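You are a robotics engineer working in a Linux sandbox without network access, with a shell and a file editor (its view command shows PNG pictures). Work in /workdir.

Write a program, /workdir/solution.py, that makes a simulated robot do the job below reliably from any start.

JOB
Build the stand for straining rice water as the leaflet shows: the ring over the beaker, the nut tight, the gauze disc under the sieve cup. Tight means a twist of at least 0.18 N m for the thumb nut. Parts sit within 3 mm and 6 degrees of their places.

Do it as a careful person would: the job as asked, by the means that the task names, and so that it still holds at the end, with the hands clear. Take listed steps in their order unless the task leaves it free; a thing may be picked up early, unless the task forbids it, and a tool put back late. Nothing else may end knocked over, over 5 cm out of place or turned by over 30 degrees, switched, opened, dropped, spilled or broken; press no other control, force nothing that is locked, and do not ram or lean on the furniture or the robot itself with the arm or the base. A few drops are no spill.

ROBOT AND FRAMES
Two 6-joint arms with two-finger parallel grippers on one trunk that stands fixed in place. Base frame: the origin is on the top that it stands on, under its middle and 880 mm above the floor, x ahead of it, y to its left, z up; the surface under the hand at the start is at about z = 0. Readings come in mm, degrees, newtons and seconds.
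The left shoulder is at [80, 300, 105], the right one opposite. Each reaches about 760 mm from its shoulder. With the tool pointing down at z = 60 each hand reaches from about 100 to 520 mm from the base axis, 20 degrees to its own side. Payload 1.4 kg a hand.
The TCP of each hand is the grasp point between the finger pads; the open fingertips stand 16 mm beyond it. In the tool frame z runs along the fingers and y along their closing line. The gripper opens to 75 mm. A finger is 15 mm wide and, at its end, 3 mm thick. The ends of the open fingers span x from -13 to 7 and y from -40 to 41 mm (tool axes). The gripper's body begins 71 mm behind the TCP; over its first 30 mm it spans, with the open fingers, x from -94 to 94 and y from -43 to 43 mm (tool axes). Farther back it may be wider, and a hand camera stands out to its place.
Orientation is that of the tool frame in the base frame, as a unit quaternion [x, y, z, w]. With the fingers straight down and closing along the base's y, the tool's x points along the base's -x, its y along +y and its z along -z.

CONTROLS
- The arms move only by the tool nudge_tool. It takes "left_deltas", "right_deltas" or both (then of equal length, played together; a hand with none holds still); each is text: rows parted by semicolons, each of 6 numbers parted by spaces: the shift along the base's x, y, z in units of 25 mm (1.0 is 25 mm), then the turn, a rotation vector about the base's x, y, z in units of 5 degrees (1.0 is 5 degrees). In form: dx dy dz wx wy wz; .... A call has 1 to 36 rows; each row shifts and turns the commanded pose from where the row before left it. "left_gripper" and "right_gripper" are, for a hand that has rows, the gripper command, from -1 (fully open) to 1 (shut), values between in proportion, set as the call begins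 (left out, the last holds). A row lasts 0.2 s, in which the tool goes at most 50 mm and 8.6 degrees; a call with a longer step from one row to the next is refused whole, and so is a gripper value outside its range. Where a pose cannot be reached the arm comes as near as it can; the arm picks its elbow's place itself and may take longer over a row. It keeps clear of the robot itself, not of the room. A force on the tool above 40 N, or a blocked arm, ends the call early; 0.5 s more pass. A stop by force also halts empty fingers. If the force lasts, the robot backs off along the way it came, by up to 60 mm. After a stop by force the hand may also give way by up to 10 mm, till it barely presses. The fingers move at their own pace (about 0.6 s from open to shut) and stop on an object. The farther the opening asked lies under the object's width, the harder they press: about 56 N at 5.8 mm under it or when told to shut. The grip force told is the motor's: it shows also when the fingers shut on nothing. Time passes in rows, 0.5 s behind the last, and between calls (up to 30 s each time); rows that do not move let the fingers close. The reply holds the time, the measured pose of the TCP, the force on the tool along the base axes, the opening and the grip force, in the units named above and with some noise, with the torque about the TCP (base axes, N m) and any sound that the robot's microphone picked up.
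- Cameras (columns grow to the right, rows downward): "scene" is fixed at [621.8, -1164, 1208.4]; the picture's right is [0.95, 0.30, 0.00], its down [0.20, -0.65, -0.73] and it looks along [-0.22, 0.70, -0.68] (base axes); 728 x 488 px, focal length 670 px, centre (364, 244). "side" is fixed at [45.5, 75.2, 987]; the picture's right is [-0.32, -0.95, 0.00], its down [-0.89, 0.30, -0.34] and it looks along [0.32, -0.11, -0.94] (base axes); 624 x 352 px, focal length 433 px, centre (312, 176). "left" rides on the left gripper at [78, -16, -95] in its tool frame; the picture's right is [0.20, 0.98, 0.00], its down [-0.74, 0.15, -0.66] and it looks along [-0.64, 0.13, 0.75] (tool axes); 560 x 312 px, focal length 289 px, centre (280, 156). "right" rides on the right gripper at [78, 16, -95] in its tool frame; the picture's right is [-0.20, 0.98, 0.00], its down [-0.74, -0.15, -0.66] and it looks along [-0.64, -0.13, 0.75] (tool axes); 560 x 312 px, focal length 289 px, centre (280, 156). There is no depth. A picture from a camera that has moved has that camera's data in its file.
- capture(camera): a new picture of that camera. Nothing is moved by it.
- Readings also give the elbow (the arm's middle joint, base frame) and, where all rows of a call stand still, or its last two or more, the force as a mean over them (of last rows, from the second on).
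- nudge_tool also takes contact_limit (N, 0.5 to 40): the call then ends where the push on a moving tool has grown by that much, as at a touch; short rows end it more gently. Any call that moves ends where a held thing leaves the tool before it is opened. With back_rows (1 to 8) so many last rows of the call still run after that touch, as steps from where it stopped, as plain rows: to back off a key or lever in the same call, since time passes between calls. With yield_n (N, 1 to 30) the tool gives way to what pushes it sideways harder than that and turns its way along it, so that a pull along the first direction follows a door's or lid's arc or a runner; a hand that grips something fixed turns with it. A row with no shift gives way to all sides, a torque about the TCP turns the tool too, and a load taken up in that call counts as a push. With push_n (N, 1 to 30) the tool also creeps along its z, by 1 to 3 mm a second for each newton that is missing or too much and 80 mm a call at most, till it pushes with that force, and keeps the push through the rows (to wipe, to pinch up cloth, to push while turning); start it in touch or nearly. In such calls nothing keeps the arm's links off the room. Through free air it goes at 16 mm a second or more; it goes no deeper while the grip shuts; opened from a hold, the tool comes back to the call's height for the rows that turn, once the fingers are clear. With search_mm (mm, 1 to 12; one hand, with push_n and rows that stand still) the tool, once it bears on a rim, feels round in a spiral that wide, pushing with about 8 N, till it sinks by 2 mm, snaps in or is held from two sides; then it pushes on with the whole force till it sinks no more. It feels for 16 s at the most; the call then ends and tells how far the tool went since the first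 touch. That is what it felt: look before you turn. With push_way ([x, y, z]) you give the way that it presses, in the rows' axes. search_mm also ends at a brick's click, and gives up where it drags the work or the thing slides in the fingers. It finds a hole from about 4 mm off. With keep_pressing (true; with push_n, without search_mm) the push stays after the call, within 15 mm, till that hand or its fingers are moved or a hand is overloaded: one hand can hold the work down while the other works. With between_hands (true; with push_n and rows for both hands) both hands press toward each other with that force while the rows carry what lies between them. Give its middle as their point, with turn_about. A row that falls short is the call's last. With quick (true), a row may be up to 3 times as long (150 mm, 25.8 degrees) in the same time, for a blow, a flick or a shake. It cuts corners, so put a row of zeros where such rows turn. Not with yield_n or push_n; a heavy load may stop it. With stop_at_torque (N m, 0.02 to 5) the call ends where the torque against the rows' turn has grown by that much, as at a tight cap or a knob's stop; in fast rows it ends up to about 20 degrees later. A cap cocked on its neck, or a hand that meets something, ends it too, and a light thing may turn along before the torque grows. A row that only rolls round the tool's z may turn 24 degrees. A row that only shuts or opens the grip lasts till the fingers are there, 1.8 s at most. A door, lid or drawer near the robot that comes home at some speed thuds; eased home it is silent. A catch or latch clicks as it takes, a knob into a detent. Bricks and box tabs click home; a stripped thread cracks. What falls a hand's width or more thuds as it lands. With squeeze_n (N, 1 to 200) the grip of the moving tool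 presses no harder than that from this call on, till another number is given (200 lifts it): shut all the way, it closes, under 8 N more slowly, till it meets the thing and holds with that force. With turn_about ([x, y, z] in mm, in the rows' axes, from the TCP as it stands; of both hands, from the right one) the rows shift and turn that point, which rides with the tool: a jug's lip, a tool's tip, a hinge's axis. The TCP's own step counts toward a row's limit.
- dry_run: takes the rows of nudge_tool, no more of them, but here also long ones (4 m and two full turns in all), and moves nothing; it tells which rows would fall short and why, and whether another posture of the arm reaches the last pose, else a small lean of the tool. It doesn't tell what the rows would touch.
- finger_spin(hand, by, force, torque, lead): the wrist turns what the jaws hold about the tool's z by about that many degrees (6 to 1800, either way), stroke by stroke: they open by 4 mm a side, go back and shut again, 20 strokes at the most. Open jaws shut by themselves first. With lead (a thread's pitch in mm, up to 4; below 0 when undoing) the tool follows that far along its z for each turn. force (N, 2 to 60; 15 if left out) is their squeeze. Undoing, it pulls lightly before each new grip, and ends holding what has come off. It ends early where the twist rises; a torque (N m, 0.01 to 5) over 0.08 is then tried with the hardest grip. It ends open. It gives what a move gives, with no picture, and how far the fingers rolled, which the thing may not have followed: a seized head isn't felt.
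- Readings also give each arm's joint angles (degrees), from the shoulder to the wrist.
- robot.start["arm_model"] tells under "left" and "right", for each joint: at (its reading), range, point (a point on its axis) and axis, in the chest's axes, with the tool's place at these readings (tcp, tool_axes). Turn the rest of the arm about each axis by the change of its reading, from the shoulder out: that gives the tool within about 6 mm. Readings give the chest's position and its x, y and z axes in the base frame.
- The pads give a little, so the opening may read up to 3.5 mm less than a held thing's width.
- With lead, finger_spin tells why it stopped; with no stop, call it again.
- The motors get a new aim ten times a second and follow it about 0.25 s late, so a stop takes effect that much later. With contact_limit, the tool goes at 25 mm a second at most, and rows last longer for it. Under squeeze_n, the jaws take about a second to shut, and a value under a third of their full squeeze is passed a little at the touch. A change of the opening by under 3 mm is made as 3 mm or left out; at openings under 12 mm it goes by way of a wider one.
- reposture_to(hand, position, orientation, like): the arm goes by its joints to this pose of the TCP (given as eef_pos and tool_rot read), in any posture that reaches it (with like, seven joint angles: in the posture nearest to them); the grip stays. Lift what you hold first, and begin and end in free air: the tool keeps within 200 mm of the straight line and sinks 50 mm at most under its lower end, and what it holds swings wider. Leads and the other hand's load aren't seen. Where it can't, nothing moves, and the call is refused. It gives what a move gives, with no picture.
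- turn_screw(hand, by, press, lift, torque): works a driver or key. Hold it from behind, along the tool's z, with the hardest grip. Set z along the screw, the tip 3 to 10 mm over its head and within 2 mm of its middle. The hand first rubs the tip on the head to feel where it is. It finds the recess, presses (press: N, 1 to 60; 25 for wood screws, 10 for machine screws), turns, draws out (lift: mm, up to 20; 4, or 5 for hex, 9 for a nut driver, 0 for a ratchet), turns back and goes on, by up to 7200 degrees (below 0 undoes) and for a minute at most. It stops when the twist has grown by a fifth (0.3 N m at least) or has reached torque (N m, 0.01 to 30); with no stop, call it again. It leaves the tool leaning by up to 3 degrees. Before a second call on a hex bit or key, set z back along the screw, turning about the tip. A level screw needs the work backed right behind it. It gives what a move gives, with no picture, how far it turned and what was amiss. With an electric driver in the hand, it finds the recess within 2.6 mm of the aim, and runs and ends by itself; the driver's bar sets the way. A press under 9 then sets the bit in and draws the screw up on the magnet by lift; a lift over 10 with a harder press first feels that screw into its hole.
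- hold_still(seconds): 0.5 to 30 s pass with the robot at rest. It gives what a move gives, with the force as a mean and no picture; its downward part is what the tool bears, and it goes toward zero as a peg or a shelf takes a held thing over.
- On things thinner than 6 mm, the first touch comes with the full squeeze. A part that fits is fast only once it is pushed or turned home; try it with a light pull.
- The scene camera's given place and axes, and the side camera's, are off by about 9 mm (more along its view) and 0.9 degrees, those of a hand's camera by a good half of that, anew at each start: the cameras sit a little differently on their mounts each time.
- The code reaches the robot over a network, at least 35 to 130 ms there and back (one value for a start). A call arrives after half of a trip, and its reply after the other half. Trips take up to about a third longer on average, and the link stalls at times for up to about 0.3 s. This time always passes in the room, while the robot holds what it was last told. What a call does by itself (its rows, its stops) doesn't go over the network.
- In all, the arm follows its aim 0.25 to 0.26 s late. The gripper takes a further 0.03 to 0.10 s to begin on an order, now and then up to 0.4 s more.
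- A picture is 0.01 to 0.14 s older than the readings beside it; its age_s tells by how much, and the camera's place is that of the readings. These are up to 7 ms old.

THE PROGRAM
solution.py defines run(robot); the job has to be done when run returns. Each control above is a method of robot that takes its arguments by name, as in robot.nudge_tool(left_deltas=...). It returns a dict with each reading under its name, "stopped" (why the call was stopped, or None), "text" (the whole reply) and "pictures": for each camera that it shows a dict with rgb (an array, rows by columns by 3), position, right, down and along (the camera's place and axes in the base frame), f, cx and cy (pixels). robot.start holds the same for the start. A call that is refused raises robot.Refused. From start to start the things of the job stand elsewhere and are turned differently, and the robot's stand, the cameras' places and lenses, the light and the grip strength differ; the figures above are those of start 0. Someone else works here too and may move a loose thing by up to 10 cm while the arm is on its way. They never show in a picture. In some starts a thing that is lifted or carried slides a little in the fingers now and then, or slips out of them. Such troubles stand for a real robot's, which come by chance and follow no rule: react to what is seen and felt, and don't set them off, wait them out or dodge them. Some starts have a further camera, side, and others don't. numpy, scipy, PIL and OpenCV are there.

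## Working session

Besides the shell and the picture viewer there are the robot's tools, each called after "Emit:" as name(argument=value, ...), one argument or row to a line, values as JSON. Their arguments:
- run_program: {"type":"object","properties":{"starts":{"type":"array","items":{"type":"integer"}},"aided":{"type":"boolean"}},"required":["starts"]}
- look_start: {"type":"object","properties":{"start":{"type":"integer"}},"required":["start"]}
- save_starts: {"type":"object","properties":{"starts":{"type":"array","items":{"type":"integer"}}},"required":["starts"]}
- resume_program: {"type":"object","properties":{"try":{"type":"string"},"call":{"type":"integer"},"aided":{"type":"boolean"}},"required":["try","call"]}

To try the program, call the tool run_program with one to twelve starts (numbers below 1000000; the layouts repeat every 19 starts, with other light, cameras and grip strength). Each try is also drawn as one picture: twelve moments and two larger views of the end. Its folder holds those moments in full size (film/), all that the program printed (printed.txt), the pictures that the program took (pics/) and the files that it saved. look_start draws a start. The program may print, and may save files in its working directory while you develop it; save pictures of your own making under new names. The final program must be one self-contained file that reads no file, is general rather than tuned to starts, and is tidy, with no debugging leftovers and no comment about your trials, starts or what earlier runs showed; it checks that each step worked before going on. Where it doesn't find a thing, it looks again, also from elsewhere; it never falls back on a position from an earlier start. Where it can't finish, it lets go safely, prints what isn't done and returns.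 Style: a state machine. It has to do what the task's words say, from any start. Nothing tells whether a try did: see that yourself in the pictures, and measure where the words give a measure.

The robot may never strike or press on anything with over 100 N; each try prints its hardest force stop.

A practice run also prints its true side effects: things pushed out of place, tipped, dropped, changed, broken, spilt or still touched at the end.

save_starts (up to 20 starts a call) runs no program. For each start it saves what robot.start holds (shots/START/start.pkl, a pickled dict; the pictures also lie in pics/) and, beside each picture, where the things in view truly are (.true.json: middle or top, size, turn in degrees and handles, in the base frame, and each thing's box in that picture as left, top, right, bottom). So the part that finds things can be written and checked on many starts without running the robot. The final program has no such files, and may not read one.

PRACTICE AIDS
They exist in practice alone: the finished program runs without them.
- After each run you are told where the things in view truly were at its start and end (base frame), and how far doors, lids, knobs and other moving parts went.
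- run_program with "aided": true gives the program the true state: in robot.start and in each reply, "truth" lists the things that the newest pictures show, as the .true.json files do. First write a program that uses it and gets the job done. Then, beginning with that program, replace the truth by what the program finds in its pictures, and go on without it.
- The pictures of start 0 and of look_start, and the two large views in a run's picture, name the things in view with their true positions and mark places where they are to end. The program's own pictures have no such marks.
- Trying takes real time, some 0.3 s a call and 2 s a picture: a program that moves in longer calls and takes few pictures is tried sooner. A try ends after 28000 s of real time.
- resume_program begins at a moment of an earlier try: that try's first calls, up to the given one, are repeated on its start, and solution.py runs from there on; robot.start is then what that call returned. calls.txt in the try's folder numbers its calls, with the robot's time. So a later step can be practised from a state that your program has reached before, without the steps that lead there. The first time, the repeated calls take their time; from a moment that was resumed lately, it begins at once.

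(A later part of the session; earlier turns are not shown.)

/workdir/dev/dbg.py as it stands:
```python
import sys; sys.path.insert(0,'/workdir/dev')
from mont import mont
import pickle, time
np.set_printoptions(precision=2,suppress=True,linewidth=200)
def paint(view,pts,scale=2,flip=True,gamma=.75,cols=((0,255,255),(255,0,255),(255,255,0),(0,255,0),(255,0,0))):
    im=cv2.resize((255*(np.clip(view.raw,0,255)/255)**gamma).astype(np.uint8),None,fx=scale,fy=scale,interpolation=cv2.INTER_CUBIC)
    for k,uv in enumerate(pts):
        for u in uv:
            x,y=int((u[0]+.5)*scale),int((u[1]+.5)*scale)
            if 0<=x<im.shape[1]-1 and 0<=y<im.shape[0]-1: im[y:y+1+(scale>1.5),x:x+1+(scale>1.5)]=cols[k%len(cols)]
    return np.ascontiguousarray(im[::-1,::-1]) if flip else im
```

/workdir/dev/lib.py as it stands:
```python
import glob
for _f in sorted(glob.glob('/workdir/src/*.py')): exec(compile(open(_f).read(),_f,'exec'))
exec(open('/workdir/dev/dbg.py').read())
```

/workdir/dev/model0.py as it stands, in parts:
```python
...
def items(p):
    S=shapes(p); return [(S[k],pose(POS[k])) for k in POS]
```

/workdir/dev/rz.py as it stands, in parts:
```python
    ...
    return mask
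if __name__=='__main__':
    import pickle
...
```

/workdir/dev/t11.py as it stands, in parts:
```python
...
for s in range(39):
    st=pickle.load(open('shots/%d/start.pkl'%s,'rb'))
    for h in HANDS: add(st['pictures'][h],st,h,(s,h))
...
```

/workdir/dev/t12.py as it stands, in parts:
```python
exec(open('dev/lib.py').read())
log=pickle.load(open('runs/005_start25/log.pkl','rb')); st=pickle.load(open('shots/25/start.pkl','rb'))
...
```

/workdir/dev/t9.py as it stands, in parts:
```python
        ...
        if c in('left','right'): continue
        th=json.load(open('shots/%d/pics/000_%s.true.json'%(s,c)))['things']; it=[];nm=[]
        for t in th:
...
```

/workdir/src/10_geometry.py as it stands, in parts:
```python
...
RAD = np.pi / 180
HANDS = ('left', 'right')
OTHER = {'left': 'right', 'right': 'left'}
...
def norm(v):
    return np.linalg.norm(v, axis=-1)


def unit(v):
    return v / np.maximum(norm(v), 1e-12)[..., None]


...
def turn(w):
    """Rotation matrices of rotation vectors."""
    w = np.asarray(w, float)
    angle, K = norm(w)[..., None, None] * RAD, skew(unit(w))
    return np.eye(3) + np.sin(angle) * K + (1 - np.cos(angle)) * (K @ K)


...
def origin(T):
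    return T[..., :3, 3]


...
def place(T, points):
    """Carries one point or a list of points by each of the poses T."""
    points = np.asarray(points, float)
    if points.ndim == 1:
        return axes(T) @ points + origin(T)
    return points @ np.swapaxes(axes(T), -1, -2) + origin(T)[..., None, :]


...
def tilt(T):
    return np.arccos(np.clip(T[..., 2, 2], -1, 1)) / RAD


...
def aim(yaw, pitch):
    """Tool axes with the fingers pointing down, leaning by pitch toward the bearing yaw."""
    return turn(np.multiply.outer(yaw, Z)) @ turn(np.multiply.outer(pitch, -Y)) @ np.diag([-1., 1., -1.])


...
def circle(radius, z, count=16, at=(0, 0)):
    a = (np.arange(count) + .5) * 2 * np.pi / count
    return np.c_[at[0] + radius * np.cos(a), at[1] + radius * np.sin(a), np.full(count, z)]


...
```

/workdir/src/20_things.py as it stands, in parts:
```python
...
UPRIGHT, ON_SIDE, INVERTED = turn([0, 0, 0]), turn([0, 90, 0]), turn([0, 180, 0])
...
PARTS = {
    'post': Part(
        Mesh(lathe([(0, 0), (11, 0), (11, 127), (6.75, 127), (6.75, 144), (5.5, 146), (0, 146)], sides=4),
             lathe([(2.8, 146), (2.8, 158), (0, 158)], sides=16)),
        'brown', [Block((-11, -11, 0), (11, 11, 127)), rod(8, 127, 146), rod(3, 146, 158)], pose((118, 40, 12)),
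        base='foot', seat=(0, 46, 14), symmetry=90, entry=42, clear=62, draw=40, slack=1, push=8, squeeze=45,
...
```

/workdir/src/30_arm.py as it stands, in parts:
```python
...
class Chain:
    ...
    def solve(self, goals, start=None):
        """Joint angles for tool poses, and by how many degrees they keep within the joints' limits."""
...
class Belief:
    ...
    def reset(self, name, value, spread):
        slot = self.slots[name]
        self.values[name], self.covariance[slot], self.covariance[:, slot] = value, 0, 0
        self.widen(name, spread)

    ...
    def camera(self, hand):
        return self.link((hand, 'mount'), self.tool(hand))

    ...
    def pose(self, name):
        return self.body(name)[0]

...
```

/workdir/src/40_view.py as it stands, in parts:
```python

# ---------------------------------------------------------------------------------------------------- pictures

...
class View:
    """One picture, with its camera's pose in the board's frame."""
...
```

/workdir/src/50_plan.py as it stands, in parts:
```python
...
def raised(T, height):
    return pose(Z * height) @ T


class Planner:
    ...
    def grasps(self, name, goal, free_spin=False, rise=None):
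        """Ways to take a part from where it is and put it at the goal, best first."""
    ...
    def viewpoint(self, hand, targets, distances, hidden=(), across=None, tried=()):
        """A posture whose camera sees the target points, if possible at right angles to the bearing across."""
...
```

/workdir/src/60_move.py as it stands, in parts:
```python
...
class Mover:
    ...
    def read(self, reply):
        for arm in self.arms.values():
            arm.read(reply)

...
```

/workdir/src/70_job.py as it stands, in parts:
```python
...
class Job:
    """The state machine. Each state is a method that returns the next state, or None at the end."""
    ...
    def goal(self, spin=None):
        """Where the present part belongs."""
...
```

Emit:
run_program(
  starts=[25],
)

```text
start 25: the program ran to its end; ended at 26 s after 12 calls; force stops 0; side effects: none; picture: runs/011_start25/film.png
truly, at the start (base frame, mm): square post middle [503.0, 35.0, 91.0], turned -90.0 degrees; measuring beaker middle [260.0, 138.0, 55.0], turned 158.0 degrees; ring arm middle [285.0, -5.0, 30.0], turned -90.0 degrees; filter cone middle [490.0, 150.0, 60.0], turned -90.0 degrees; gauze disc middle [386.0, 133.0, 21.0], turned -54.0 degrees; sieve cup middle [415.0, -157.0, 29.0], turned 0.0 degrees; sieve lid middle [285.0, -157.0, 28.0], turned -90.0 degrees; thumb nut middle [524.0, -59.0, 20.0], turned -45.0 degrees; saucepan middle [353.0, -321.0, 42.0], turned -175.0 degrees; kitchen scale middle [290.0, 315.0, 9.0], turned -88.0 degrees; kitchen scale tare button middle [206.0, 257.0, 19.0], slid to -0.0 (shut 0.0, open 2.0); plastic jar middle [455.0, 488.0, 309.0], turned -90.0 degrees; steel bowl middle [325.0, -565.0, 26.0], turned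 -90.0 degrees; stand foot middle [405.0, -5.0, 40.0], turned -90.0 degrees; strainer parts board middle [385.0, -5.0, 35.0], turned -90.0 degrees; strainer leaflet middle [664.0, 85.0, 133.0], turned -92.0 degrees
truly, at the end (base frame, mm): square post middle [503.0, 35.0, 91.0], turned -90.0 degrees; measuring beaker middle [260.0, 138.0, 55.0], turned 158.0 degrees; ring arm middle [285.0, -5.0, 30.0], turned -90.0 degrees; filter cone middle [490.0, 150.0, 60.0], turned -90.0 degrees; gauze disc middle [386.0, 133.0, 21.0], turned -54.0 degrees; sieve cup middle [415.0, -157.0, 29.0], turned 0.0 degrees; sieve lid middle [285.0, -157.0, 28.0], turned -90.0 degrees; thumb nut middle [524.0, -59.0, 20.0], turned -45.0 degrees; stand foot middle [405.0, -5.0, 40.0], turned -90.0 degrees; strainer parts board middle [385.0, -5.0, 35.0], turned -90.0 degrees; strainer leaflet middle [664.0, 85.0, 133.0], turned -92.0 degrees; saucepan middle [353.0, -321.0, 42.0], turned -175.0 degrees; steel bowl middle [325.0, -565.0, 26.0], turned -90.0 degrees; kitchen scale middle [290.0, 315.0, 9.0], turned -88.0 degrees
truly, parts that move: kitchen scale tare button slides from 0 (shut) to 2 (open) mm: -0 at the start, -0 to -0 on the way, -0 at the end
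Traceback (most recent call last):
  File "solution.py", line 1579, in run
    job.run()
    ~~~~~~~^^
  File "solution.py", line 1323, in run
    state = state()
  File "solution.py", line 1539, in new
    say('==', name, self.todo[:1]); return old(self)
                                           ~~~^^^^^^
  File "solution.py", line 1406, in grasp
    mover.trim(hand, goal, (0, 0, 10), [tolerance] * 3 + [1.5] * 3, 6)
    ~~~~~~~~~~^^^^^^^^^^^^^^^^^^^^^^^^^^^^^^^^^^^^^^^^^^^^^^^^^^^^^^^^
  File "solution.py", line 1533, in new
    n = len(JOB[0].robot.calls); out = old(self, *a, **k); after(self, out, len(JOB[0].robot.calls) - n, *a, **k); return out
                                       ~~~^^^^^^^^^^^^^^^
  File "solution.py", line 1270, in trim
    self.send(hand, commands + [rest + step] * large.any())
                               ~~~~~~~~~~~~~~^~~~~~~~~~~~~
TypeError: can't multiply sequence by non-int of type 'numpy.bool'
```

```bash
cd /workdir && sed -i 's/\[rest + step\] \* large.any())/[rest + step] * int(large.any()))/' src/60_move.py && wc -l src/*.py && cat runs/011_start25/log.txt && cat > dev/plantest.py <<'EOF'
exec(open('dev/lib.py').read())
import json
N={'square post':('post',79),'filter cone':('cone',46),'sieve lid':('lid',15.5),'thumb nut':('nut',8),'gauze disc':('disc',9),'ring arm':('ring',10),'sieve cup':('cup',17),'measuring beaker':('beaker',42.5)}
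def truth(s):
    t={}
    for c in('side','left','right','scene'):
        try: t.update({x['name']:x for x in json.load(open('shots/%d/pics/000_%s.true.json'%(s,c)))['things']})
        except FileNotFoundError: pass
    return t
def make(s):
    st=pickle.load(open('shots/%d/start.pkl'%s,'rb')); t={**truth(s+19),**truth(s)}
    class R: start=st
    j=Job(R); b=np.array(t['strainer parts board']['centre'])*[1,1,0]; j.belief.reset('base',pose(-b),np.ones(6))
    for k,(n,dz) in N.items():
        if PARTS[n].home is not None: T=PARTS[n].home
        else:
            x=t[k]; c=np.array(x['centre'])-b; R_=turn(x['yaw']*Z*(n=='cup'))
            if x['tilt']>60: R_=turn((x['yaw'])*Z)@ON_SIDE
            elif x['tilt']>5: R_=turn(-x['tilt']*Y)
            T=pose(c-R_@PARTS[n].mesh.centre,R_)
        j.belief.reset(n,T,np.ones(6))
    for h in HANDS: j.eyes.views[h]=View(st['pictures'][h])
    return j,b
def put(j,h,q): j.arms[h].reading=q.copy(); j.arms[h].command=q.copy()
if __name__=='__main__':
  for s in map(int,sys.argv[1:]) if sys.argv[1:] else range(19):
    j,b=make(s); out=[]; t0=time.time()
    while j.todo:
        for h,sd in zip(HANDS,(1,-1)): put(j,h,j.arms[h].chain.solve(pose((230,300*sd,200),aim(-20*sd,20)))[0])
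        n=j.name; P=j.planner.grasps(n,j.goal())
        if P:
            p=P[0]; g=j.goal(p.spin); z=(g@p.hold)[:3,2]; o='%s %s%d/%d'%(n,p.hand[0],tilt(p.hold@pose(R=np.diag([-1,1,-1.]))),np.arctan2(z[1],z[0])/RAD)
            put(j,p.hand,j.planner.solve(p.hand,raised(g@p.hold,PARTS[n].clear))[0]); part=PARTS[n]
            mouth=place(g,[0,0,part.entry+48*(n=='cone')]); tg=mouth+np.vstack([circle(min(part.mesh.radius,30),z,8) for z in(-12,0,12,24)]); sight=mouth-origin(j.belief.camera(p.hand)[0])
            q=j.planner.viewpoint(OTHER[p.hand],tg,(190,230,280),(n,part.base),sight)
            if q is None: o+=' NOVIEW'
            else: put(j,OTHER[p.hand],q); v=mouth-origin(j.belief.camera(OTHER[p.hand])[0]); o+=' v%d/%d'%(np.arccos(unit(v[:2])@unit(sight[:2]))/RAD,norm(v))
            out.append(o)
        else: g=j.goal(); out.append(n+' NONE')
        j.belief.reset(n,g,np.ones(6)); j.todo.pop(0)
    print(s,b[:2],' | '.join(out),'%.0fs'%(time.time()-t0))
EOF
python3 dev/plantest.py
```

```text
  212 src/10_geometry.py
  169 src/20_things.py
  206 src/30_arm.py
  160 src/40_view.py
  228 src/45_eyes.py
  167 src/50_plan.py
  159 src/60_move.py
  207 src/70_job.py
 1508 total
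  0 == survey ['post']
  4 search post True [117.68  39.73  12.12   0.16  -0.16   0.01] | fix=0.39 fix=0.43 left=0.51 right=0.50 post=0.52(1.6) post=0.18(0.5) post=0.18(0.5) post=0.15(0.4) post=0.15(0.5) post=0.17(0.5) post=0.13(0.4) post=0.15(0.4) post=0.10(0.3) post=0.14(0.4) post=0.16(0.5)
  4 search beaker True [-128.64  143.79   11.98   -0.1    -0.16   -2.56] | beaker=0.29(1.5) beaker=0.13(0.4) beaker=0.11(0.4) beaker=0.14(0.6) beaker=0.12(0.5)
  4 search ring True [-100.86   49.23   19.74   -0.17   -0.15   -0.28] | ring=0.35(1.2) ring=0.11(0.4) ring=0.10(0.3) ring=0.26(0.9) ring=0.08(0.3) ring=0.24(0.8)
  4 search nut True [130.71 -44.21  25.92  50.42  79.39 -50.41] | nut=0.38(1.3) nut=0.43(1.4) nut=0.36(1.2) nut=0.45(1.5) nut=0.41(1.4) nut=0.38(1.3) nut=0.42(1.4) nut=0.40(1.3) nut=0.39(1.3) nut=0.39(1.3)
  4 search cone True [105.5  155.7   14.3   -0.22  -0.07  -0.22] | cone=0.62(1.9) cone=0.11(0.3) cone=0.00(0.0) cone=0.11(0.3) cone=0.00(0.0)
  4 search disc True [  0.13 138.79  11.88  -0.07  -0.07   0.03] | disc=0.61(2.0) disc=0.16(0.5)
  4 search cup True [   7.26 -152.63   12.01   -0.05   -0.03    0.47] | cup=0.55(1.7) cup=0.52(1.6) cup=0.55(1.7) cup=0.64(1.9) cup=0.58(1.8)
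  4 search lid True [-101.36 -152.83   12.08   -0.28   -0.1    -0.87] | lid=0.58(1.7) lid=0.13(0.4)
  4 == choose ['post']
  4 grasps 8 [('left', 30, 0, 0), ('left', 35, 0, 0), ('left', 40, 0, 0)]
  4 == approach ['post']
  4 route r 2 to [-157.64 -294.62  199.96] [ -2. -27. 107.  81.  83. -21.]
  5 route l 3 to [105.47  40.07 155.28] [ 34.  45.  37.  73. 106.  30.]
  7 look l post True at [118.14  38.94  12.14  -0.27  -0.31   2.26] | fix=0.41 post=0.38(1.1)
  7 == grasp ['post']
  9 jaws l (56,) 56.1
 10 line l off [-1.13  0.42 -0.53  0.21  0.24  0.12] F [-0.4   0.1   0.9   0.01  0.07 -0.02] w 56.1
 10 trim True 0 [-1.17  0.46 -0.55  0.21  0.24  0.12]
 11 look l post True at [118.07  38.32  12.14  -0.47  -0.5    0.72] | fix=0.54 post=0.39(1.2)
 12 line l off [-0.99  0.31 -7.4   0.47  0.8   0.28] F [ 4.1  -3.6   1.2   0.01  0.03  0.04] w 56.1
0 [385.  -5.] post l29/0 v74/282 | beaker r25/45 v59/282 | ring l35/0 v76/281 | nut r29/44 v76/280 | cone l40/-30 v93/231 | disc r29/45 v90/281 | cup NONE | lid l40/-60 v91/281 4s
1 [385.  -5.] post l29/0 v75/282 | beaker r25/45 v75/282 | ring l35/0 v76/281 | nut r29/44 v76/280 | cone l40/-30 v93/231 | disc r29/45 v91/281 | cup NONE | lid r35/45 v91/281 4s
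2 [335. -55.] post r29/0 v74/282 | beaker l25/-59 v90/281 | ring l35/-90 v91/230 | nut r25/44 v90/280 | cone l40/-45 v90/281 | disc r25/45 v90/281 | cup NONE | lid r35/29 v75/281 4s
3 [385.  -5.] post l29/0 v74/282 | beaker r25/45 v74/282 | ring l35/0 v75/281 | nut l29/-30 v105/230 | cone l40/-30 v92/231 | disc r29/45 v90/281 | cup NONE | lid r35/45 v91/281 4s
4 [385.  -5.] post l29/0 v75/282 | beaker NONE | ring l35/0 v76/281 | nut NONE | cone l40/-30 v93/231 | disc r29/45 v91/281 | cup NONE | lid r35/29 v76/281 3s
5 [385.  45.] post l25/0 v75/282 | beaker r25/59 v75/282 | ring l29/0 v76/281 | nut NONE | cone l35/-29 v94/231 | disc l29/-45 v91/230 | cup NONE | lid r40/44 v91/281 3s
6 [385.  -5.] post l29/0 v74/282 | beaker r25/45 v59/282 | ring l35/0 v75/281 | nut r29/45 v90/280 | cone l40/-30 v92/231 | disc r29/45 v90/281 | cup NONE | lid r35/29 v75/281 3s
7 [335. -55.] post r29/0 v75/282 | beaker l25/-59 v91/281 | ring l35/-90 v92/230 | nut r25/44 v90/280 | cone l40/-45 v91/281 | disc r25/44 v90/281 | cup NONE | lid r35/29 v76/281 4s
8 [385.  -5.] post l29/0 v75/282 | beaker r25/45 v75/282 | ring l35/0 v76/281 | nut NONE | cone l40/-30 v93/231 | disc r29/45 v91/281 | cup NONE | lid r35/45 v91/281 3s
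9 [335.  -5.] post l25/0 v75/282 | beaker l25/-59 v75/282 | ring r35/90 v91/281 | nut l25/-60 v90/230 | cone l35/-30 v93/231 | disc r29/45 v90/281 | cup NONE | lid r35/45 v91/281 4s
10 [335.  -5.] post l25/0 v89/282 | beaker l25/-59 v74/282 | ring r35/90 v90/281 | nut r25/45 v75/280 | cone l35/-30 v93/231 | disc r29/45 v90/281 | cup r29/45 v94/231 | lid r35/45 v90/281 4s
11 [385.  95.] post l25/0 v74/282 | beaker l25/0 NOVIEW | ring l25/0 v75/281 | nut NONE | cone l35/-14 v93/231 | disc l29/-14 v91/230 | cup l35/-59 v94/231 | lid l35/-45 v91/281 4s
12 [385.  45.] post l25/0 v74/282 | beaker r25/59 v75/282 | ring l29/0 v75/281 | nut NONE | cone l35/-29 v93/231 | disc l29/-30 v91/230 | cup NONE | lid r40/44 v91/281 4s
13 [335. -55.] post r29/0 v75/282 | beaker l25/-59 v91/281 | ring l35/-90 v91/230 | nut r25/45 v90/280 | cone l40/-45 v90/281 | disc r25/45 v90/281 | cup NONE | lid l40/-60 v91/281 4s
14 [335.  45.] post l25/0 v74/282 | beaker r25/59 v74/282 | ring l29/0 v75/230 | nut l25/-59 v90/230 | cone l35/-30 v74/281 | disc r29/45 v90/281 | cup l40/-75 v93/232 | lid r35/45 v91/281 4s
15 [385.  45.] post l25/0 v75/282 | beaker l54/-15 v61/282 | ring l29/0 v76/281 | nut NONE | cone l35/-29 v93/231 | disc l29/-30 v91/230 | cup NONE | lid r40/44 v91/281 3s
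16 [385.  -5.] post l29/0 v75/282 | beaker r25/59 v75/282 | ring l35/0 v76/281 | nut NONE | cone l40/-30 v93/231 | disc l35/-60 v91/230 | cup NONE | lid r35/45 v91/281 3s
17 [385.  -5.] post l29/0 v75/282 | beaker r25/45 v75/282 | ring l35/0 v76/281 | nut r29/45 v91/280 | cone l40/-30 v93/231 | disc r29/45 v91/281 | cup NONE | lid r35/45 v91/281 3s
18 [385. -55.] post r35/0 v75/282 | beaker l25/-59 v91/281 | ring l40/-90 v92/230 | nut NONE | cone l45/-30 v93/231 | disc r29/45 v91/281 | cup NONE | lid r35/29 v76/281 3s
```

```bash
cd /workdir && ls && ls src dev runs && wc -l src/*.py && cat build.py && cat src/10_geometry.py src/20_things.py
```

```text
build.py
dev
pics
runs
shots
solution.py
src
start0
tools_sum.py
v
dev:
BA005.pkl
T005.pkl
base.py
crop.py
dbg.py
fake.py
hook.py
kin.py
lib.py
model0.py
mont.py
plan1.py
plantest.py
replay.py
rz.py
t1.py
t10.py
t11.py
t12.py
t2.py
t3.py
t4.py
t5.py
t6.py
t7.py
t8.py
t9.py
vis0.py

runs:
003_start6
004_start25
005_start25
006_start25
007_start25
008_start25
008_start3
009_start25
009_start3
010_start25
011_start25

src:
10_geometry.py
20_things.py
30_arm.py
40_view.py
45_eyes.py
50_plan.py
60_move.py
70_job.py
  212 src/10_geometry.py
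  169 src/20_things.py
  206 src/30_arm.py
  160 src/40_view.py
  228 src/45_eyes.py
  167 src/50_plan.py
  159 src/60_move.py
  207 src/70_job.py
 1508 total
import glob,sys
src=''.join(open(f).read() for f in sorted(glob.glob('/workdir/src/*.py')))
if 'final' not in sys.argv:
    src+=open('/workdir/dev/hook.py').read()
    for f in sys.argv[1:]: src+='\n'+open(f).read()
open('/workdir/solution.py','w').write(src); compile(src,'solution.py','exec'); print(len(src.splitlines()),'lines')
"""Builds the stand for straining rice water.

Lengths are in mm, angles in degrees. All planning is done in the frame of the parts board. A Kalman filter
fits outline models to the hand cameras' pictures and so tracks the parts and the errors of the arms. A state
machine takes the parts in the leaflet's order, and checks each step before it goes on.
"""
import functools
import itertools
from dataclasses import dataclass

import cv2
import numpy as np
from scipy.spatial.transform import Rotation

RAD = np.pi / 180
HANDS = ('left', 'right')
OTHER = {'left': 'right', 'right': 'left'}
X, Y, Z = np.eye(3)


class Setback(Exception):
    """A step did not work; the state machine decides how to go on."""


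# ---------------------------------------------------------------------------------------------------- geometry

def norm(v):
    return np.linalg.norm(v, axis=-1)


def unit(v):
    return v / np.maximum(norm(v), 1e-12)[..., None]


def ramp(value, zero, one):
    return np.clip((value - zero) / (one - zero), 0, 1)


def skew(v):
    return np.cross(np.eye(3), np.asarray(v)[..., None, :])


def turn(w):
    """Rotation matrices of rotation vectors."""
    w = np.asarray(w, float)
    angle, K = norm(w)[..., None, None] * RAD, skew(unit(w))
    return np.eye(3) + np.sin(angle) * K + (1 - np.cos(angle)) * (K @ K)


def rotvec(R):
    """Rotation vectors of rotation matrices."""
    v = np.stack([R[..., 2, 1] - R[..., 1, 2], R[..., 0, 2] - R[..., 2, 0], R[..., 1, 0] - R[..., 0, 1]], -1)
    cosine = R[..., 0, 0] + R[..., 1, 1] + R[..., 2, 2] - 1
    return unit(v) * np.arctan2(norm(v), cosine)[..., None] / RAD


def pose(p=(0, 0, 0), R=np.eye(3)):
    p, R = np.asarray(p, float), np.asarray(R, float)
    T = np.zeros(np.broadcast_shapes(p.shape[:-1], R.shape[:-2]) + (4, 4))
    T[..., :3, :3], T[..., :3, 3], T[..., 3, 3] = R, p, 1
    return T


def yawed(angle, p=(0, 0, 0)):
    return pose(p, turn(np.multiply.outer(angle, Z)))


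def origin(T):
    return T[..., :3, 3]


def axes(T):
    return T[..., :3, :3]


def inverse(T):
    R = np.swapaxes(axes(T), -1, -2)
    return pose(-(R @ origin(T)[..., None])[..., 0], R)


def place(T, points):
    """Carries one point or a list of points by each of the poses T."""
    points = np.asarray(points, float)
    if points.ndim == 1:
        return axes(T) @ points + origin(T)
    return points @ np.swapaxes(axes(T), -1, -2) + origin(T)[..., None, :]


def moved(T, step):
    """Shifts T and turns it about its own origin, both along the outer axes."""
    return pose(origin(T) + step[..., :3], turn(step[..., 3:]) @ axes(T))


def gap(A, B):
    """The step that moves A to B."""
    return np.concatenate([origin(B) - origin(A), rotvec(axes(B) @ np.swapaxes(axes(A), -1, -2))], -1)


def between(A, B, count):
    """Poses on the straight way from A to B, without A."""
    return moved(A, np.outer(np.arange(1, count + 1) / count, gap(A, B)))


def tilt(T):
    return np.arccos(np.clip(T[..., 2, 2], -1, 1)) / RAD


def heading(T):
    return np.arctan2(T[..., 1, 0] - T[..., 0, 1], T[..., 0, 0] + T[..., 1, 1]) / RAD


def wrap(angle, period=360):
    return (angle + period / 2) % period - period / 2


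def aim(yaw, pitch):
    """Tool axes with the fingers pointing down, leaning by pitch toward the bearing yaw."""
    return turn(np.multiply.outer(yaw, Z)) @ turn(np.multiply.outer(pitch, -Y)) @ np.diag([-1., 1., -1.])


def grid(*ranges):
    return np.array(list(itertools.product(*ranges)), float)


def circle(radius, z, count=16, at=(0, 0)):
    a = (np.arange(count) + .5) * 2 * np.pi / count
    return np.c_[at[0] + radius * np.cos(a), at[1] + radius * np.sin(a), np.full(count, z)]


def lathe(profile, at=(0, 0), sides=48):
    """Solid of (radius, z) pairs; with four sides it is square, and the radius is half its width."""
    scale = np.sqrt(2) if sides == 4 else 1.001
    return np.array([circle(r * scale, z, sides, at) for r, z in profile])


def loft(outlines):
    """Closed solid through counterclockwise outlines of rising z."""
    rings = np.array(outlines, float)
    ends = np.repeat(rings[[0, -1]].mean(1, keepdims=True), rings.shape[1], 1)
    return np.concatenate([ends[:1], rings, ends[1:]])


def slab(*levels):
    """Solid through rectangles (x0, x1, y0, y1, z)."""
    return loft([[(x1, y1, z), (x0, y1, z), (x0, y0, z), (x1, y0, z)] for x0, x1, y0, y1, z in levels])


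def box(x0, x1, y0, y1, z0, z1):
    return slab((x0, x1, y0, y1, z0), (x0, x1, y0, y1, z1))


class Mesh:
    """Quad mesh that gives a thing's outline in a picture and tells what it hides."""

    def __init__(self, *solids):
        corners, quads, edges = [], [], []
        for solid in solids:
            rows, sides = solid.shape[:2]
            v = sum(map(len, corners)) + np.arange(rows * sides).reshape(rows, sides)
            q = sum(map(len, quads)) + np.arange((rows - 1) * sides).reshape(rows - 1, sides)
            w = np.roll(v, -1, 1)
            corners.append(solid.reshape(-1, 3))
            quads.append(np.stack([v[:-1], w[:-1], w[1:], v[1:]], -1).reshape(-1, 4))
            edges.append(np.stack([v[1:-1], w[1:-1], q[:-1], q[1:]], -1).reshape(-1, 4))
            edges.append(np.stack([v[:-1], v[1:], q, np.roll(q, 1, 1)], -1).reshape(-1, 4))
        self.corners, self.quads, self.edges = np.vstack(corners), np.vstack(quads), np.vstack(edges)
        c = self.corners[self.quads]
        cross = np.cross(c[:, 2] - c[:, 0], c[:, 3] - c[:, 1])
        self.normals, self.middles = unit(cross), c.mean(1)
        self.sharp = (self.normals[self.edges[:, 2]] * self.normals[self.edges[:, 3]]).sum(1) < .88
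        self.centre = (self.corners.min(0) + self.corners.max(0)) / 2
        self.radius = norm(self.corners - self.centre).max()
        rng = np.random.default_rng(0)
        picked = rng.choice(len(c), 96, p=norm(cross) / norm(cross).sum())
        self.samples = (c[picked] * rng.dirichlet(np.ones(4) / 2, 96)[..., None]).sum(1)

    def outline(self, eye):
        """Ends of the silhouette and crease edges seen from eye, and which of them are silhouettes."""
        front = ((eye - self.middles) * self.normals).sum(1) > 0
        a, b = front[self.edges[:, 2]], front[self.edges[:, 3]]
        use = (a != b) | (a & b & self.sharp)
        ends = np.where(a[use, None], self.edges[use, :2], self.edges[use, 1::-1])
        return self.corners[ends[:, 0]], self.corners[ends[:, 1]], (a != b)[use]


@dataclass
class Block:
    """Box for collision checks."""
    low: tuple
    high: tuple

    def distance(self, points):
        d = np.maximum(np.subtract(self.low, points), points - self.high)
        return norm(np.maximum(d, 0)) + np.minimum(d.max(-1), 0)


@dataclass
class Tube:
    """Upright tube for collision checks; solid where the inner radius is negative."""
    radii: tuple
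    heights: tuple
    at: tuple = (0, 0)

    def distance(self, points):
        r, z = np.hypot(points[..., 0] - self.at[0], points[..., 1] - self.at[1]), points[..., 2]
        a = np.maximum(self.radii[0] - r, r - self.radii[1])
        b = np.maximum(self.heights[0] - z, z - self.heights[1])
        return np.hypot(np.maximum(a, 0), np.maximum(b, 0)) + np.minimum(np.maximum(a, b), 0)


def rod(radius, z0, z1, at=(0, 0)):
    return Tube((-radius, radius), (z0, z1), at)


# ------------------------------------------------------------------------------------------------------ things

BOARD_HALF, BOARD_TOP, BOARD_COLOUR = (150, 210), 12, np.array([.87, 1, 1.11])
UPRIGHT, ON_SIDE, INVERTED = turn([0, 0, 0]), turn([0, 90, 0]), turn([0, 180, 0])
BEARINGS = np.arange(0, 360, 15)


@dataclass
class Grip:
    """A family of ways to hold a part, in the part's frame."""
    point: tuple            # between the pads; turns with the bearing about the axis
    bite: float             # how far the fingertips reach beyond that point
    width: float
    opening: float
    bearings: object
    pitches: object
    axis: tuple = (0, 0, 0)
    cost: float = 0


@dataclass
class Thing:
    mesh: Mesh
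    colour: str
    bulk: list              # solids for collision checks
    home: object = None     # where the board holds it
    lines: object = None    # printed lines (starts, ends) by which a clear thing is seen


@dataclass
class Part(Thing):
    base: str = ''          # the thing that it is put on
    seat: tuple = ()        # its place on that thing
    symmetry: float = 0     # the least turn that leaves it alike; 0 for a round part
    entry: float = 0        # height over its place at which it meets its guide
    clear: float = 0        # height over its place from which it can come in sideways
    draw: float = 25        # how far it is lifted straight from where it lies
    slack: float = 1        # sideways error that its guide takes up with ease
    push: float = 5         # N
    squeeze: float = 30     # N
    grips: tuple = ()
    rests: tuple = ()       # (axes, height of its origin) of the ways it can lie on a flat top


def hoops(*rings):
    starts = [circle(radius, z, 48) for radius, z in rings]
    return np.vstack(starts), np.vstack([np.roll(ring, -1, 0) for ring in starts])


FIXTURES = {
    'board': Thing(Mesh(box(-150, 150, -210, 210, 0, 12)), 'slate', [Block((-150, -210, 0), (150, 210, 12))], pose()),
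    'foot': Thing(
        Mesh(slab((-45, 45, -75, 75, 0), (-45, 45, -75, 75, 12.6), (-43.6, 43.6, -73.6, 73.6, 14)),
             lathe([(19, 14), (18, 14), (18, 56), (13.4, 56), (11.4, 53), (11.4, 14)], (0, 46), 4),
             lathe([(34, 14), (33, 14), (33, 22), (28.75, 22), (26.75, 19), (26.75, 14), (26, 14)], (0, -28))),
        'crimson', [Block((-45, -75, 0), (45, 75, 14)), Block((-18, 28, 0), (18, 64, 56)), rod(33, 0, 22, (0, -28))],
        pose((20, 0, 12))),
    'holder': Thing(Mesh(lathe([(20, 0), (20, 22), (12, 22), (12, 0)], sides=4)), 'wood',
                    [Block((-20, -20, 0), (20, 20, 22))], pose((118, 40, 12))),
    'tripod': Thing(Mesh(lathe([(31, 47), (39, 47), (39, 58), (31, 58), (31, 47)])), 'wood',
                    [rod(40, 0, 58)], pose((105, 155, 12))),
}

# Room kept free for what stands round the board: the top itself, low things left and right, a shelf, the leaflet.
SURROUNDINGS = [
    (Block((-999, -999, -99), (999, 999, 0)), pose()),
    (Block((-230, -520, 0), (200, -300, 95)), pose()),
    (Block((-50, -520, 0), (200, -226, 95)), pose()),
    (Block((-190, 208, 0), (0, 440, 24)), pose()),
    (Block((-150, 390, 215), (300, 700, 700)), pose()),
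    (Block((0, -500, 0), (200, 500, 320)), pose((176, 0, 0), turn(28 * Y))),
]

PARTS = {
    'post': Part(
        Mesh(lathe([(0, 0), (11, 0), (11, 127), (6.75, 127), (6.75, 144), (5.5, 146), (0, 146)], sides=4),
             lathe([(2.8, 146), (2.8, 158), (0, 158)], sides=16)),
        'brown', [Block((-11, -11, 0), (11, 11, 127)), rod(8, 127, 146), rod(3, 146, 158)], pose((118, 40, 12)),
        base='foot', seat=(0, 46, 14), symmetry=90, entry=42, clear=62, draw=40, slack=1, push=8, squeeze=45,
        grips=(Grip((0, 0, 100), 16, 22, 56, range(0, 360, 90), range(25, 70, 5)),),
        rests=((UPRIGHT, 0), (ON_SIDE, 11))),
    'beaker': Part(
        Mesh(lathe([(0, 0), (25.7, 0), (28.5, 85), (27.3, 85), (24.5, 3), (0, 3)])), 'line', [rod(28.5, 0, 85)],
        lines=hoops((26.25, 16.25), (26.75, 32.25), (27.25, 48.25), (27.75, 64.25)),
        base='foot', seat=(0, -28, 14), entry=8, clear=28, draw=30, slack=1.2, push=3, squeeze=15,
        grips=(Grip((0, 0, 62), 13, 55, 75, BEARINGS, range(25, 80, 5)),),
        rests=((UPRIGHT, 0), (turn([0, 88.1, 0]), 25.7))),
    'ring': Part(
        Mesh(lathe([(7, 0), (14, 0), (14, 20), (7, 20), (7, 0)], sides=4), box(-9, 9, -37.5, -13.5, 0, 10),
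             lathe([(30.7, 0), (39, 0), (39, 10), (32.7, 10), (30.7, 8), (30.7, 0)], (0, -74))),
        'pale', [Block((-14, -14, 0), (14, 14, 20)), Block((-9, -40, 0), (9, 0, 10)),
                 Tube((30.7, 39), (0, 10), (0, -74))], pose((-100, 49.5, 20)),
        base='post', seat=(0, 0, 127), symmetry=360, entry=19, clear=44, draw=30, slack=.6, push=6, squeeze=50,
        grips=(Grip((0, 0, 17.5), 4, 28, 48, (0, 180), range(20, 60, 5)),
               Grip((0, 0, 11), 8, 28, 50, (90, 270), range(20, 60, 5))),
        rests=((UPRIGHT, 0),)),
    'nut': Part(
        Mesh(lathe([(3, 0), (13, 0), (14, 1), (14, 15), (13, 16), (3, 16), (3, 0)])), 'gold', [rod(14, 0, 16)],
        base='post', seat=(0, 0, 147), entry=11, clear=26, slack=.5, push=3, squeeze=30,
        grips=(Grip((0, 0, 10), 6, 28, 52, BEARINGS, range(20, 70, 5)),),
        rests=((UPRIGHT, 0), (ON_SIDE, 14))),
    'cone': Part(
        Mesh(lathe([(0, 0), (5, 0), (6, 18), (30, 48), (30, 56), (38.8, 56), (38.8, 92), (37, 92), (37, 58.5),
                    (31, 58.5), (29, 50), (0, 20)])),
        'green', [Tube((37, 38.8), (56, 92)), rod(38.8, 56, 58.5), rod(30, 36, 56), rod(14, 0, 36)],
        pose((105, 155, 14)),
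        base='ring', seat=(0, -74, -46), entry=8, clear=66, draw=70, slack=1.2, push=3, squeeze=25,
        grips=tuple(Grip((0, side * 37.7, 84), 9, 2, 26, BEARINGS, range(25, 65, 5)) for side in (1, -1)),
        rests=((INVERTED, 92),)),
    'disc': Part(
        Mesh(lathe([(0, 0), (34.4, 0), (34.4, 4.7), (28.8, 4.7), (28.8, 1), (6, 1), (6, 18), (0, 18)])),
        'pale', [rod(34.4, 0, 4.5), rod(6, 0, 18)],
        base='cone', seat=(0, 0, 58.5), entry=33.5, clear=48, slack=1.2, push=1.5, squeeze=25,
        grips=(Grip((0, 0, 13.5), 5, 12, 30, BEARINGS, range(15, 45, 5)),),
        rests=((UPRIGHT, 0),)),
    'cup': Part(
        Mesh(lathe([(0, 0), (33, 0), (36, 4), (36, 12), (41.3, 12), (41.3, 34), (38.8, 34), (38.8, 14.25),
                    (31.5, 14.25), (31.5, 2), (0, 2)]),
             loft([[(85.5, 5.4, z), (76, 10.5, z), (40, 10.5, z), (40, -10.5, z), (76, -10.5, z), (85.5, -5.4, z)]
                   for z in (25.5, 30.8)])),
        'yellow', [Tube((38.8, 41.3), (12, 34)), rod(38, 0, 14.3), Block((40, -10.5, 25), (85.5, 10.5, 31))],
        base='cone', seat=(0, 0, 80), symmetry=360, entry=12, clear=28, slack=1, push=4, squeeze=35,
        grips=tuple(Grip((0, side * 39.9, 27), 8, 2.5, 26, BEARINGS, range(20, 65, 5)) for side in (1, -1)),
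        rests=((UPRIGHT, 0),)),
    'lid': Part(
        Mesh(lathe([(0, 0), (35, 0), (38, 3), (38, 7), (43, 7), (43, 10.7), (7.9, 12.7), (7.9, 31), (0, 31)])),
        'brown', [rod(43, 0, 12.7), rod(7.9, 0, 31)],
        base='cup', seat=(0, 0, 27), entry=7, clear=22, slack=1, push=4, squeeze=30,
        grips=(Grip((0, 0, 24), 8, 16, 40, BEARINGS, range(20, 65, 5)),),
        rests=((UPRIGHT, 0),)),
}
THINGS = {**FIXTURES, **PARTS}
HEADINGS = {'post': 0, 'ring': 0, 'cup': -90}


def over_board(points, margin=0):
    return (abs(points[..., :2]) < np.add(BOARD_HALF, margin)).all(-1)


# ----------------------------------------------------------------------------------------------------- gripper

FINGERTIP = 16
# sections of a finger: z, least and greatest x, inner and outer y from the pad
FINGER = np.array([(-63, -83, 7, 4.3, 24.3), (-53, -67, 7.2, 3.6, 22.6), (-12.7, -27, 7, 0, 6.4),
                   (FINGERTIP, -5, 4.7, 0, 3.2)])
ROLL_AXIS = -43.5
PALM = Mesh(box(-92, 4, -44, 44, -86, -64), lathe([(0, -190), (30, -190), (30, -86), (0, -86)], (ROLL_AXIS, 0), 12))
# spheres (x, y, z, radius) round the gripper's body and the camera with its bracket
PALM_BALLS = np.array([(x, y, -82, 24) for x in (-78, -44, -10) for y in (-30, 0, 30)]
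                      + [(ROLL_AXIS, 0, z, 42) for z in (-115, -145, -175)]
                      + [(10, 0, -120, 28), (45, 0, -115, 30), (84, 0, -104, 40)], float)


@functools.lru_cache(None)
def finger_mesh(opening):
    half = opening / 2
    return Mesh(slab(*[(x0, x1, half + y0, half + y1, z) for z, x0, x1, y0, y1 in FINGER]),
                slab(*[(x0, x1, -half - y1, -half - y0, z) for z, x0, x1, y0, y1 in FINGER]))


def finger_points(opening):
    points = []
    for z in (-63, -48, -34, -22, -12, -3, 4, 10, FINGERTIP):
        x0, x1, y0, y1 = (np.interp(z, FINGER[:, 0], FINGER[:, i]) for i in range(1, 5))
        points += [(x, side * (opening / 2 + y), z) for side in (1, -1)
                   for x, y in ((x0, y0), (x1, y0), (x0, y1), (x1, y1), ((x0 + x1) / 2, y1))]
    return np.array(points)
```

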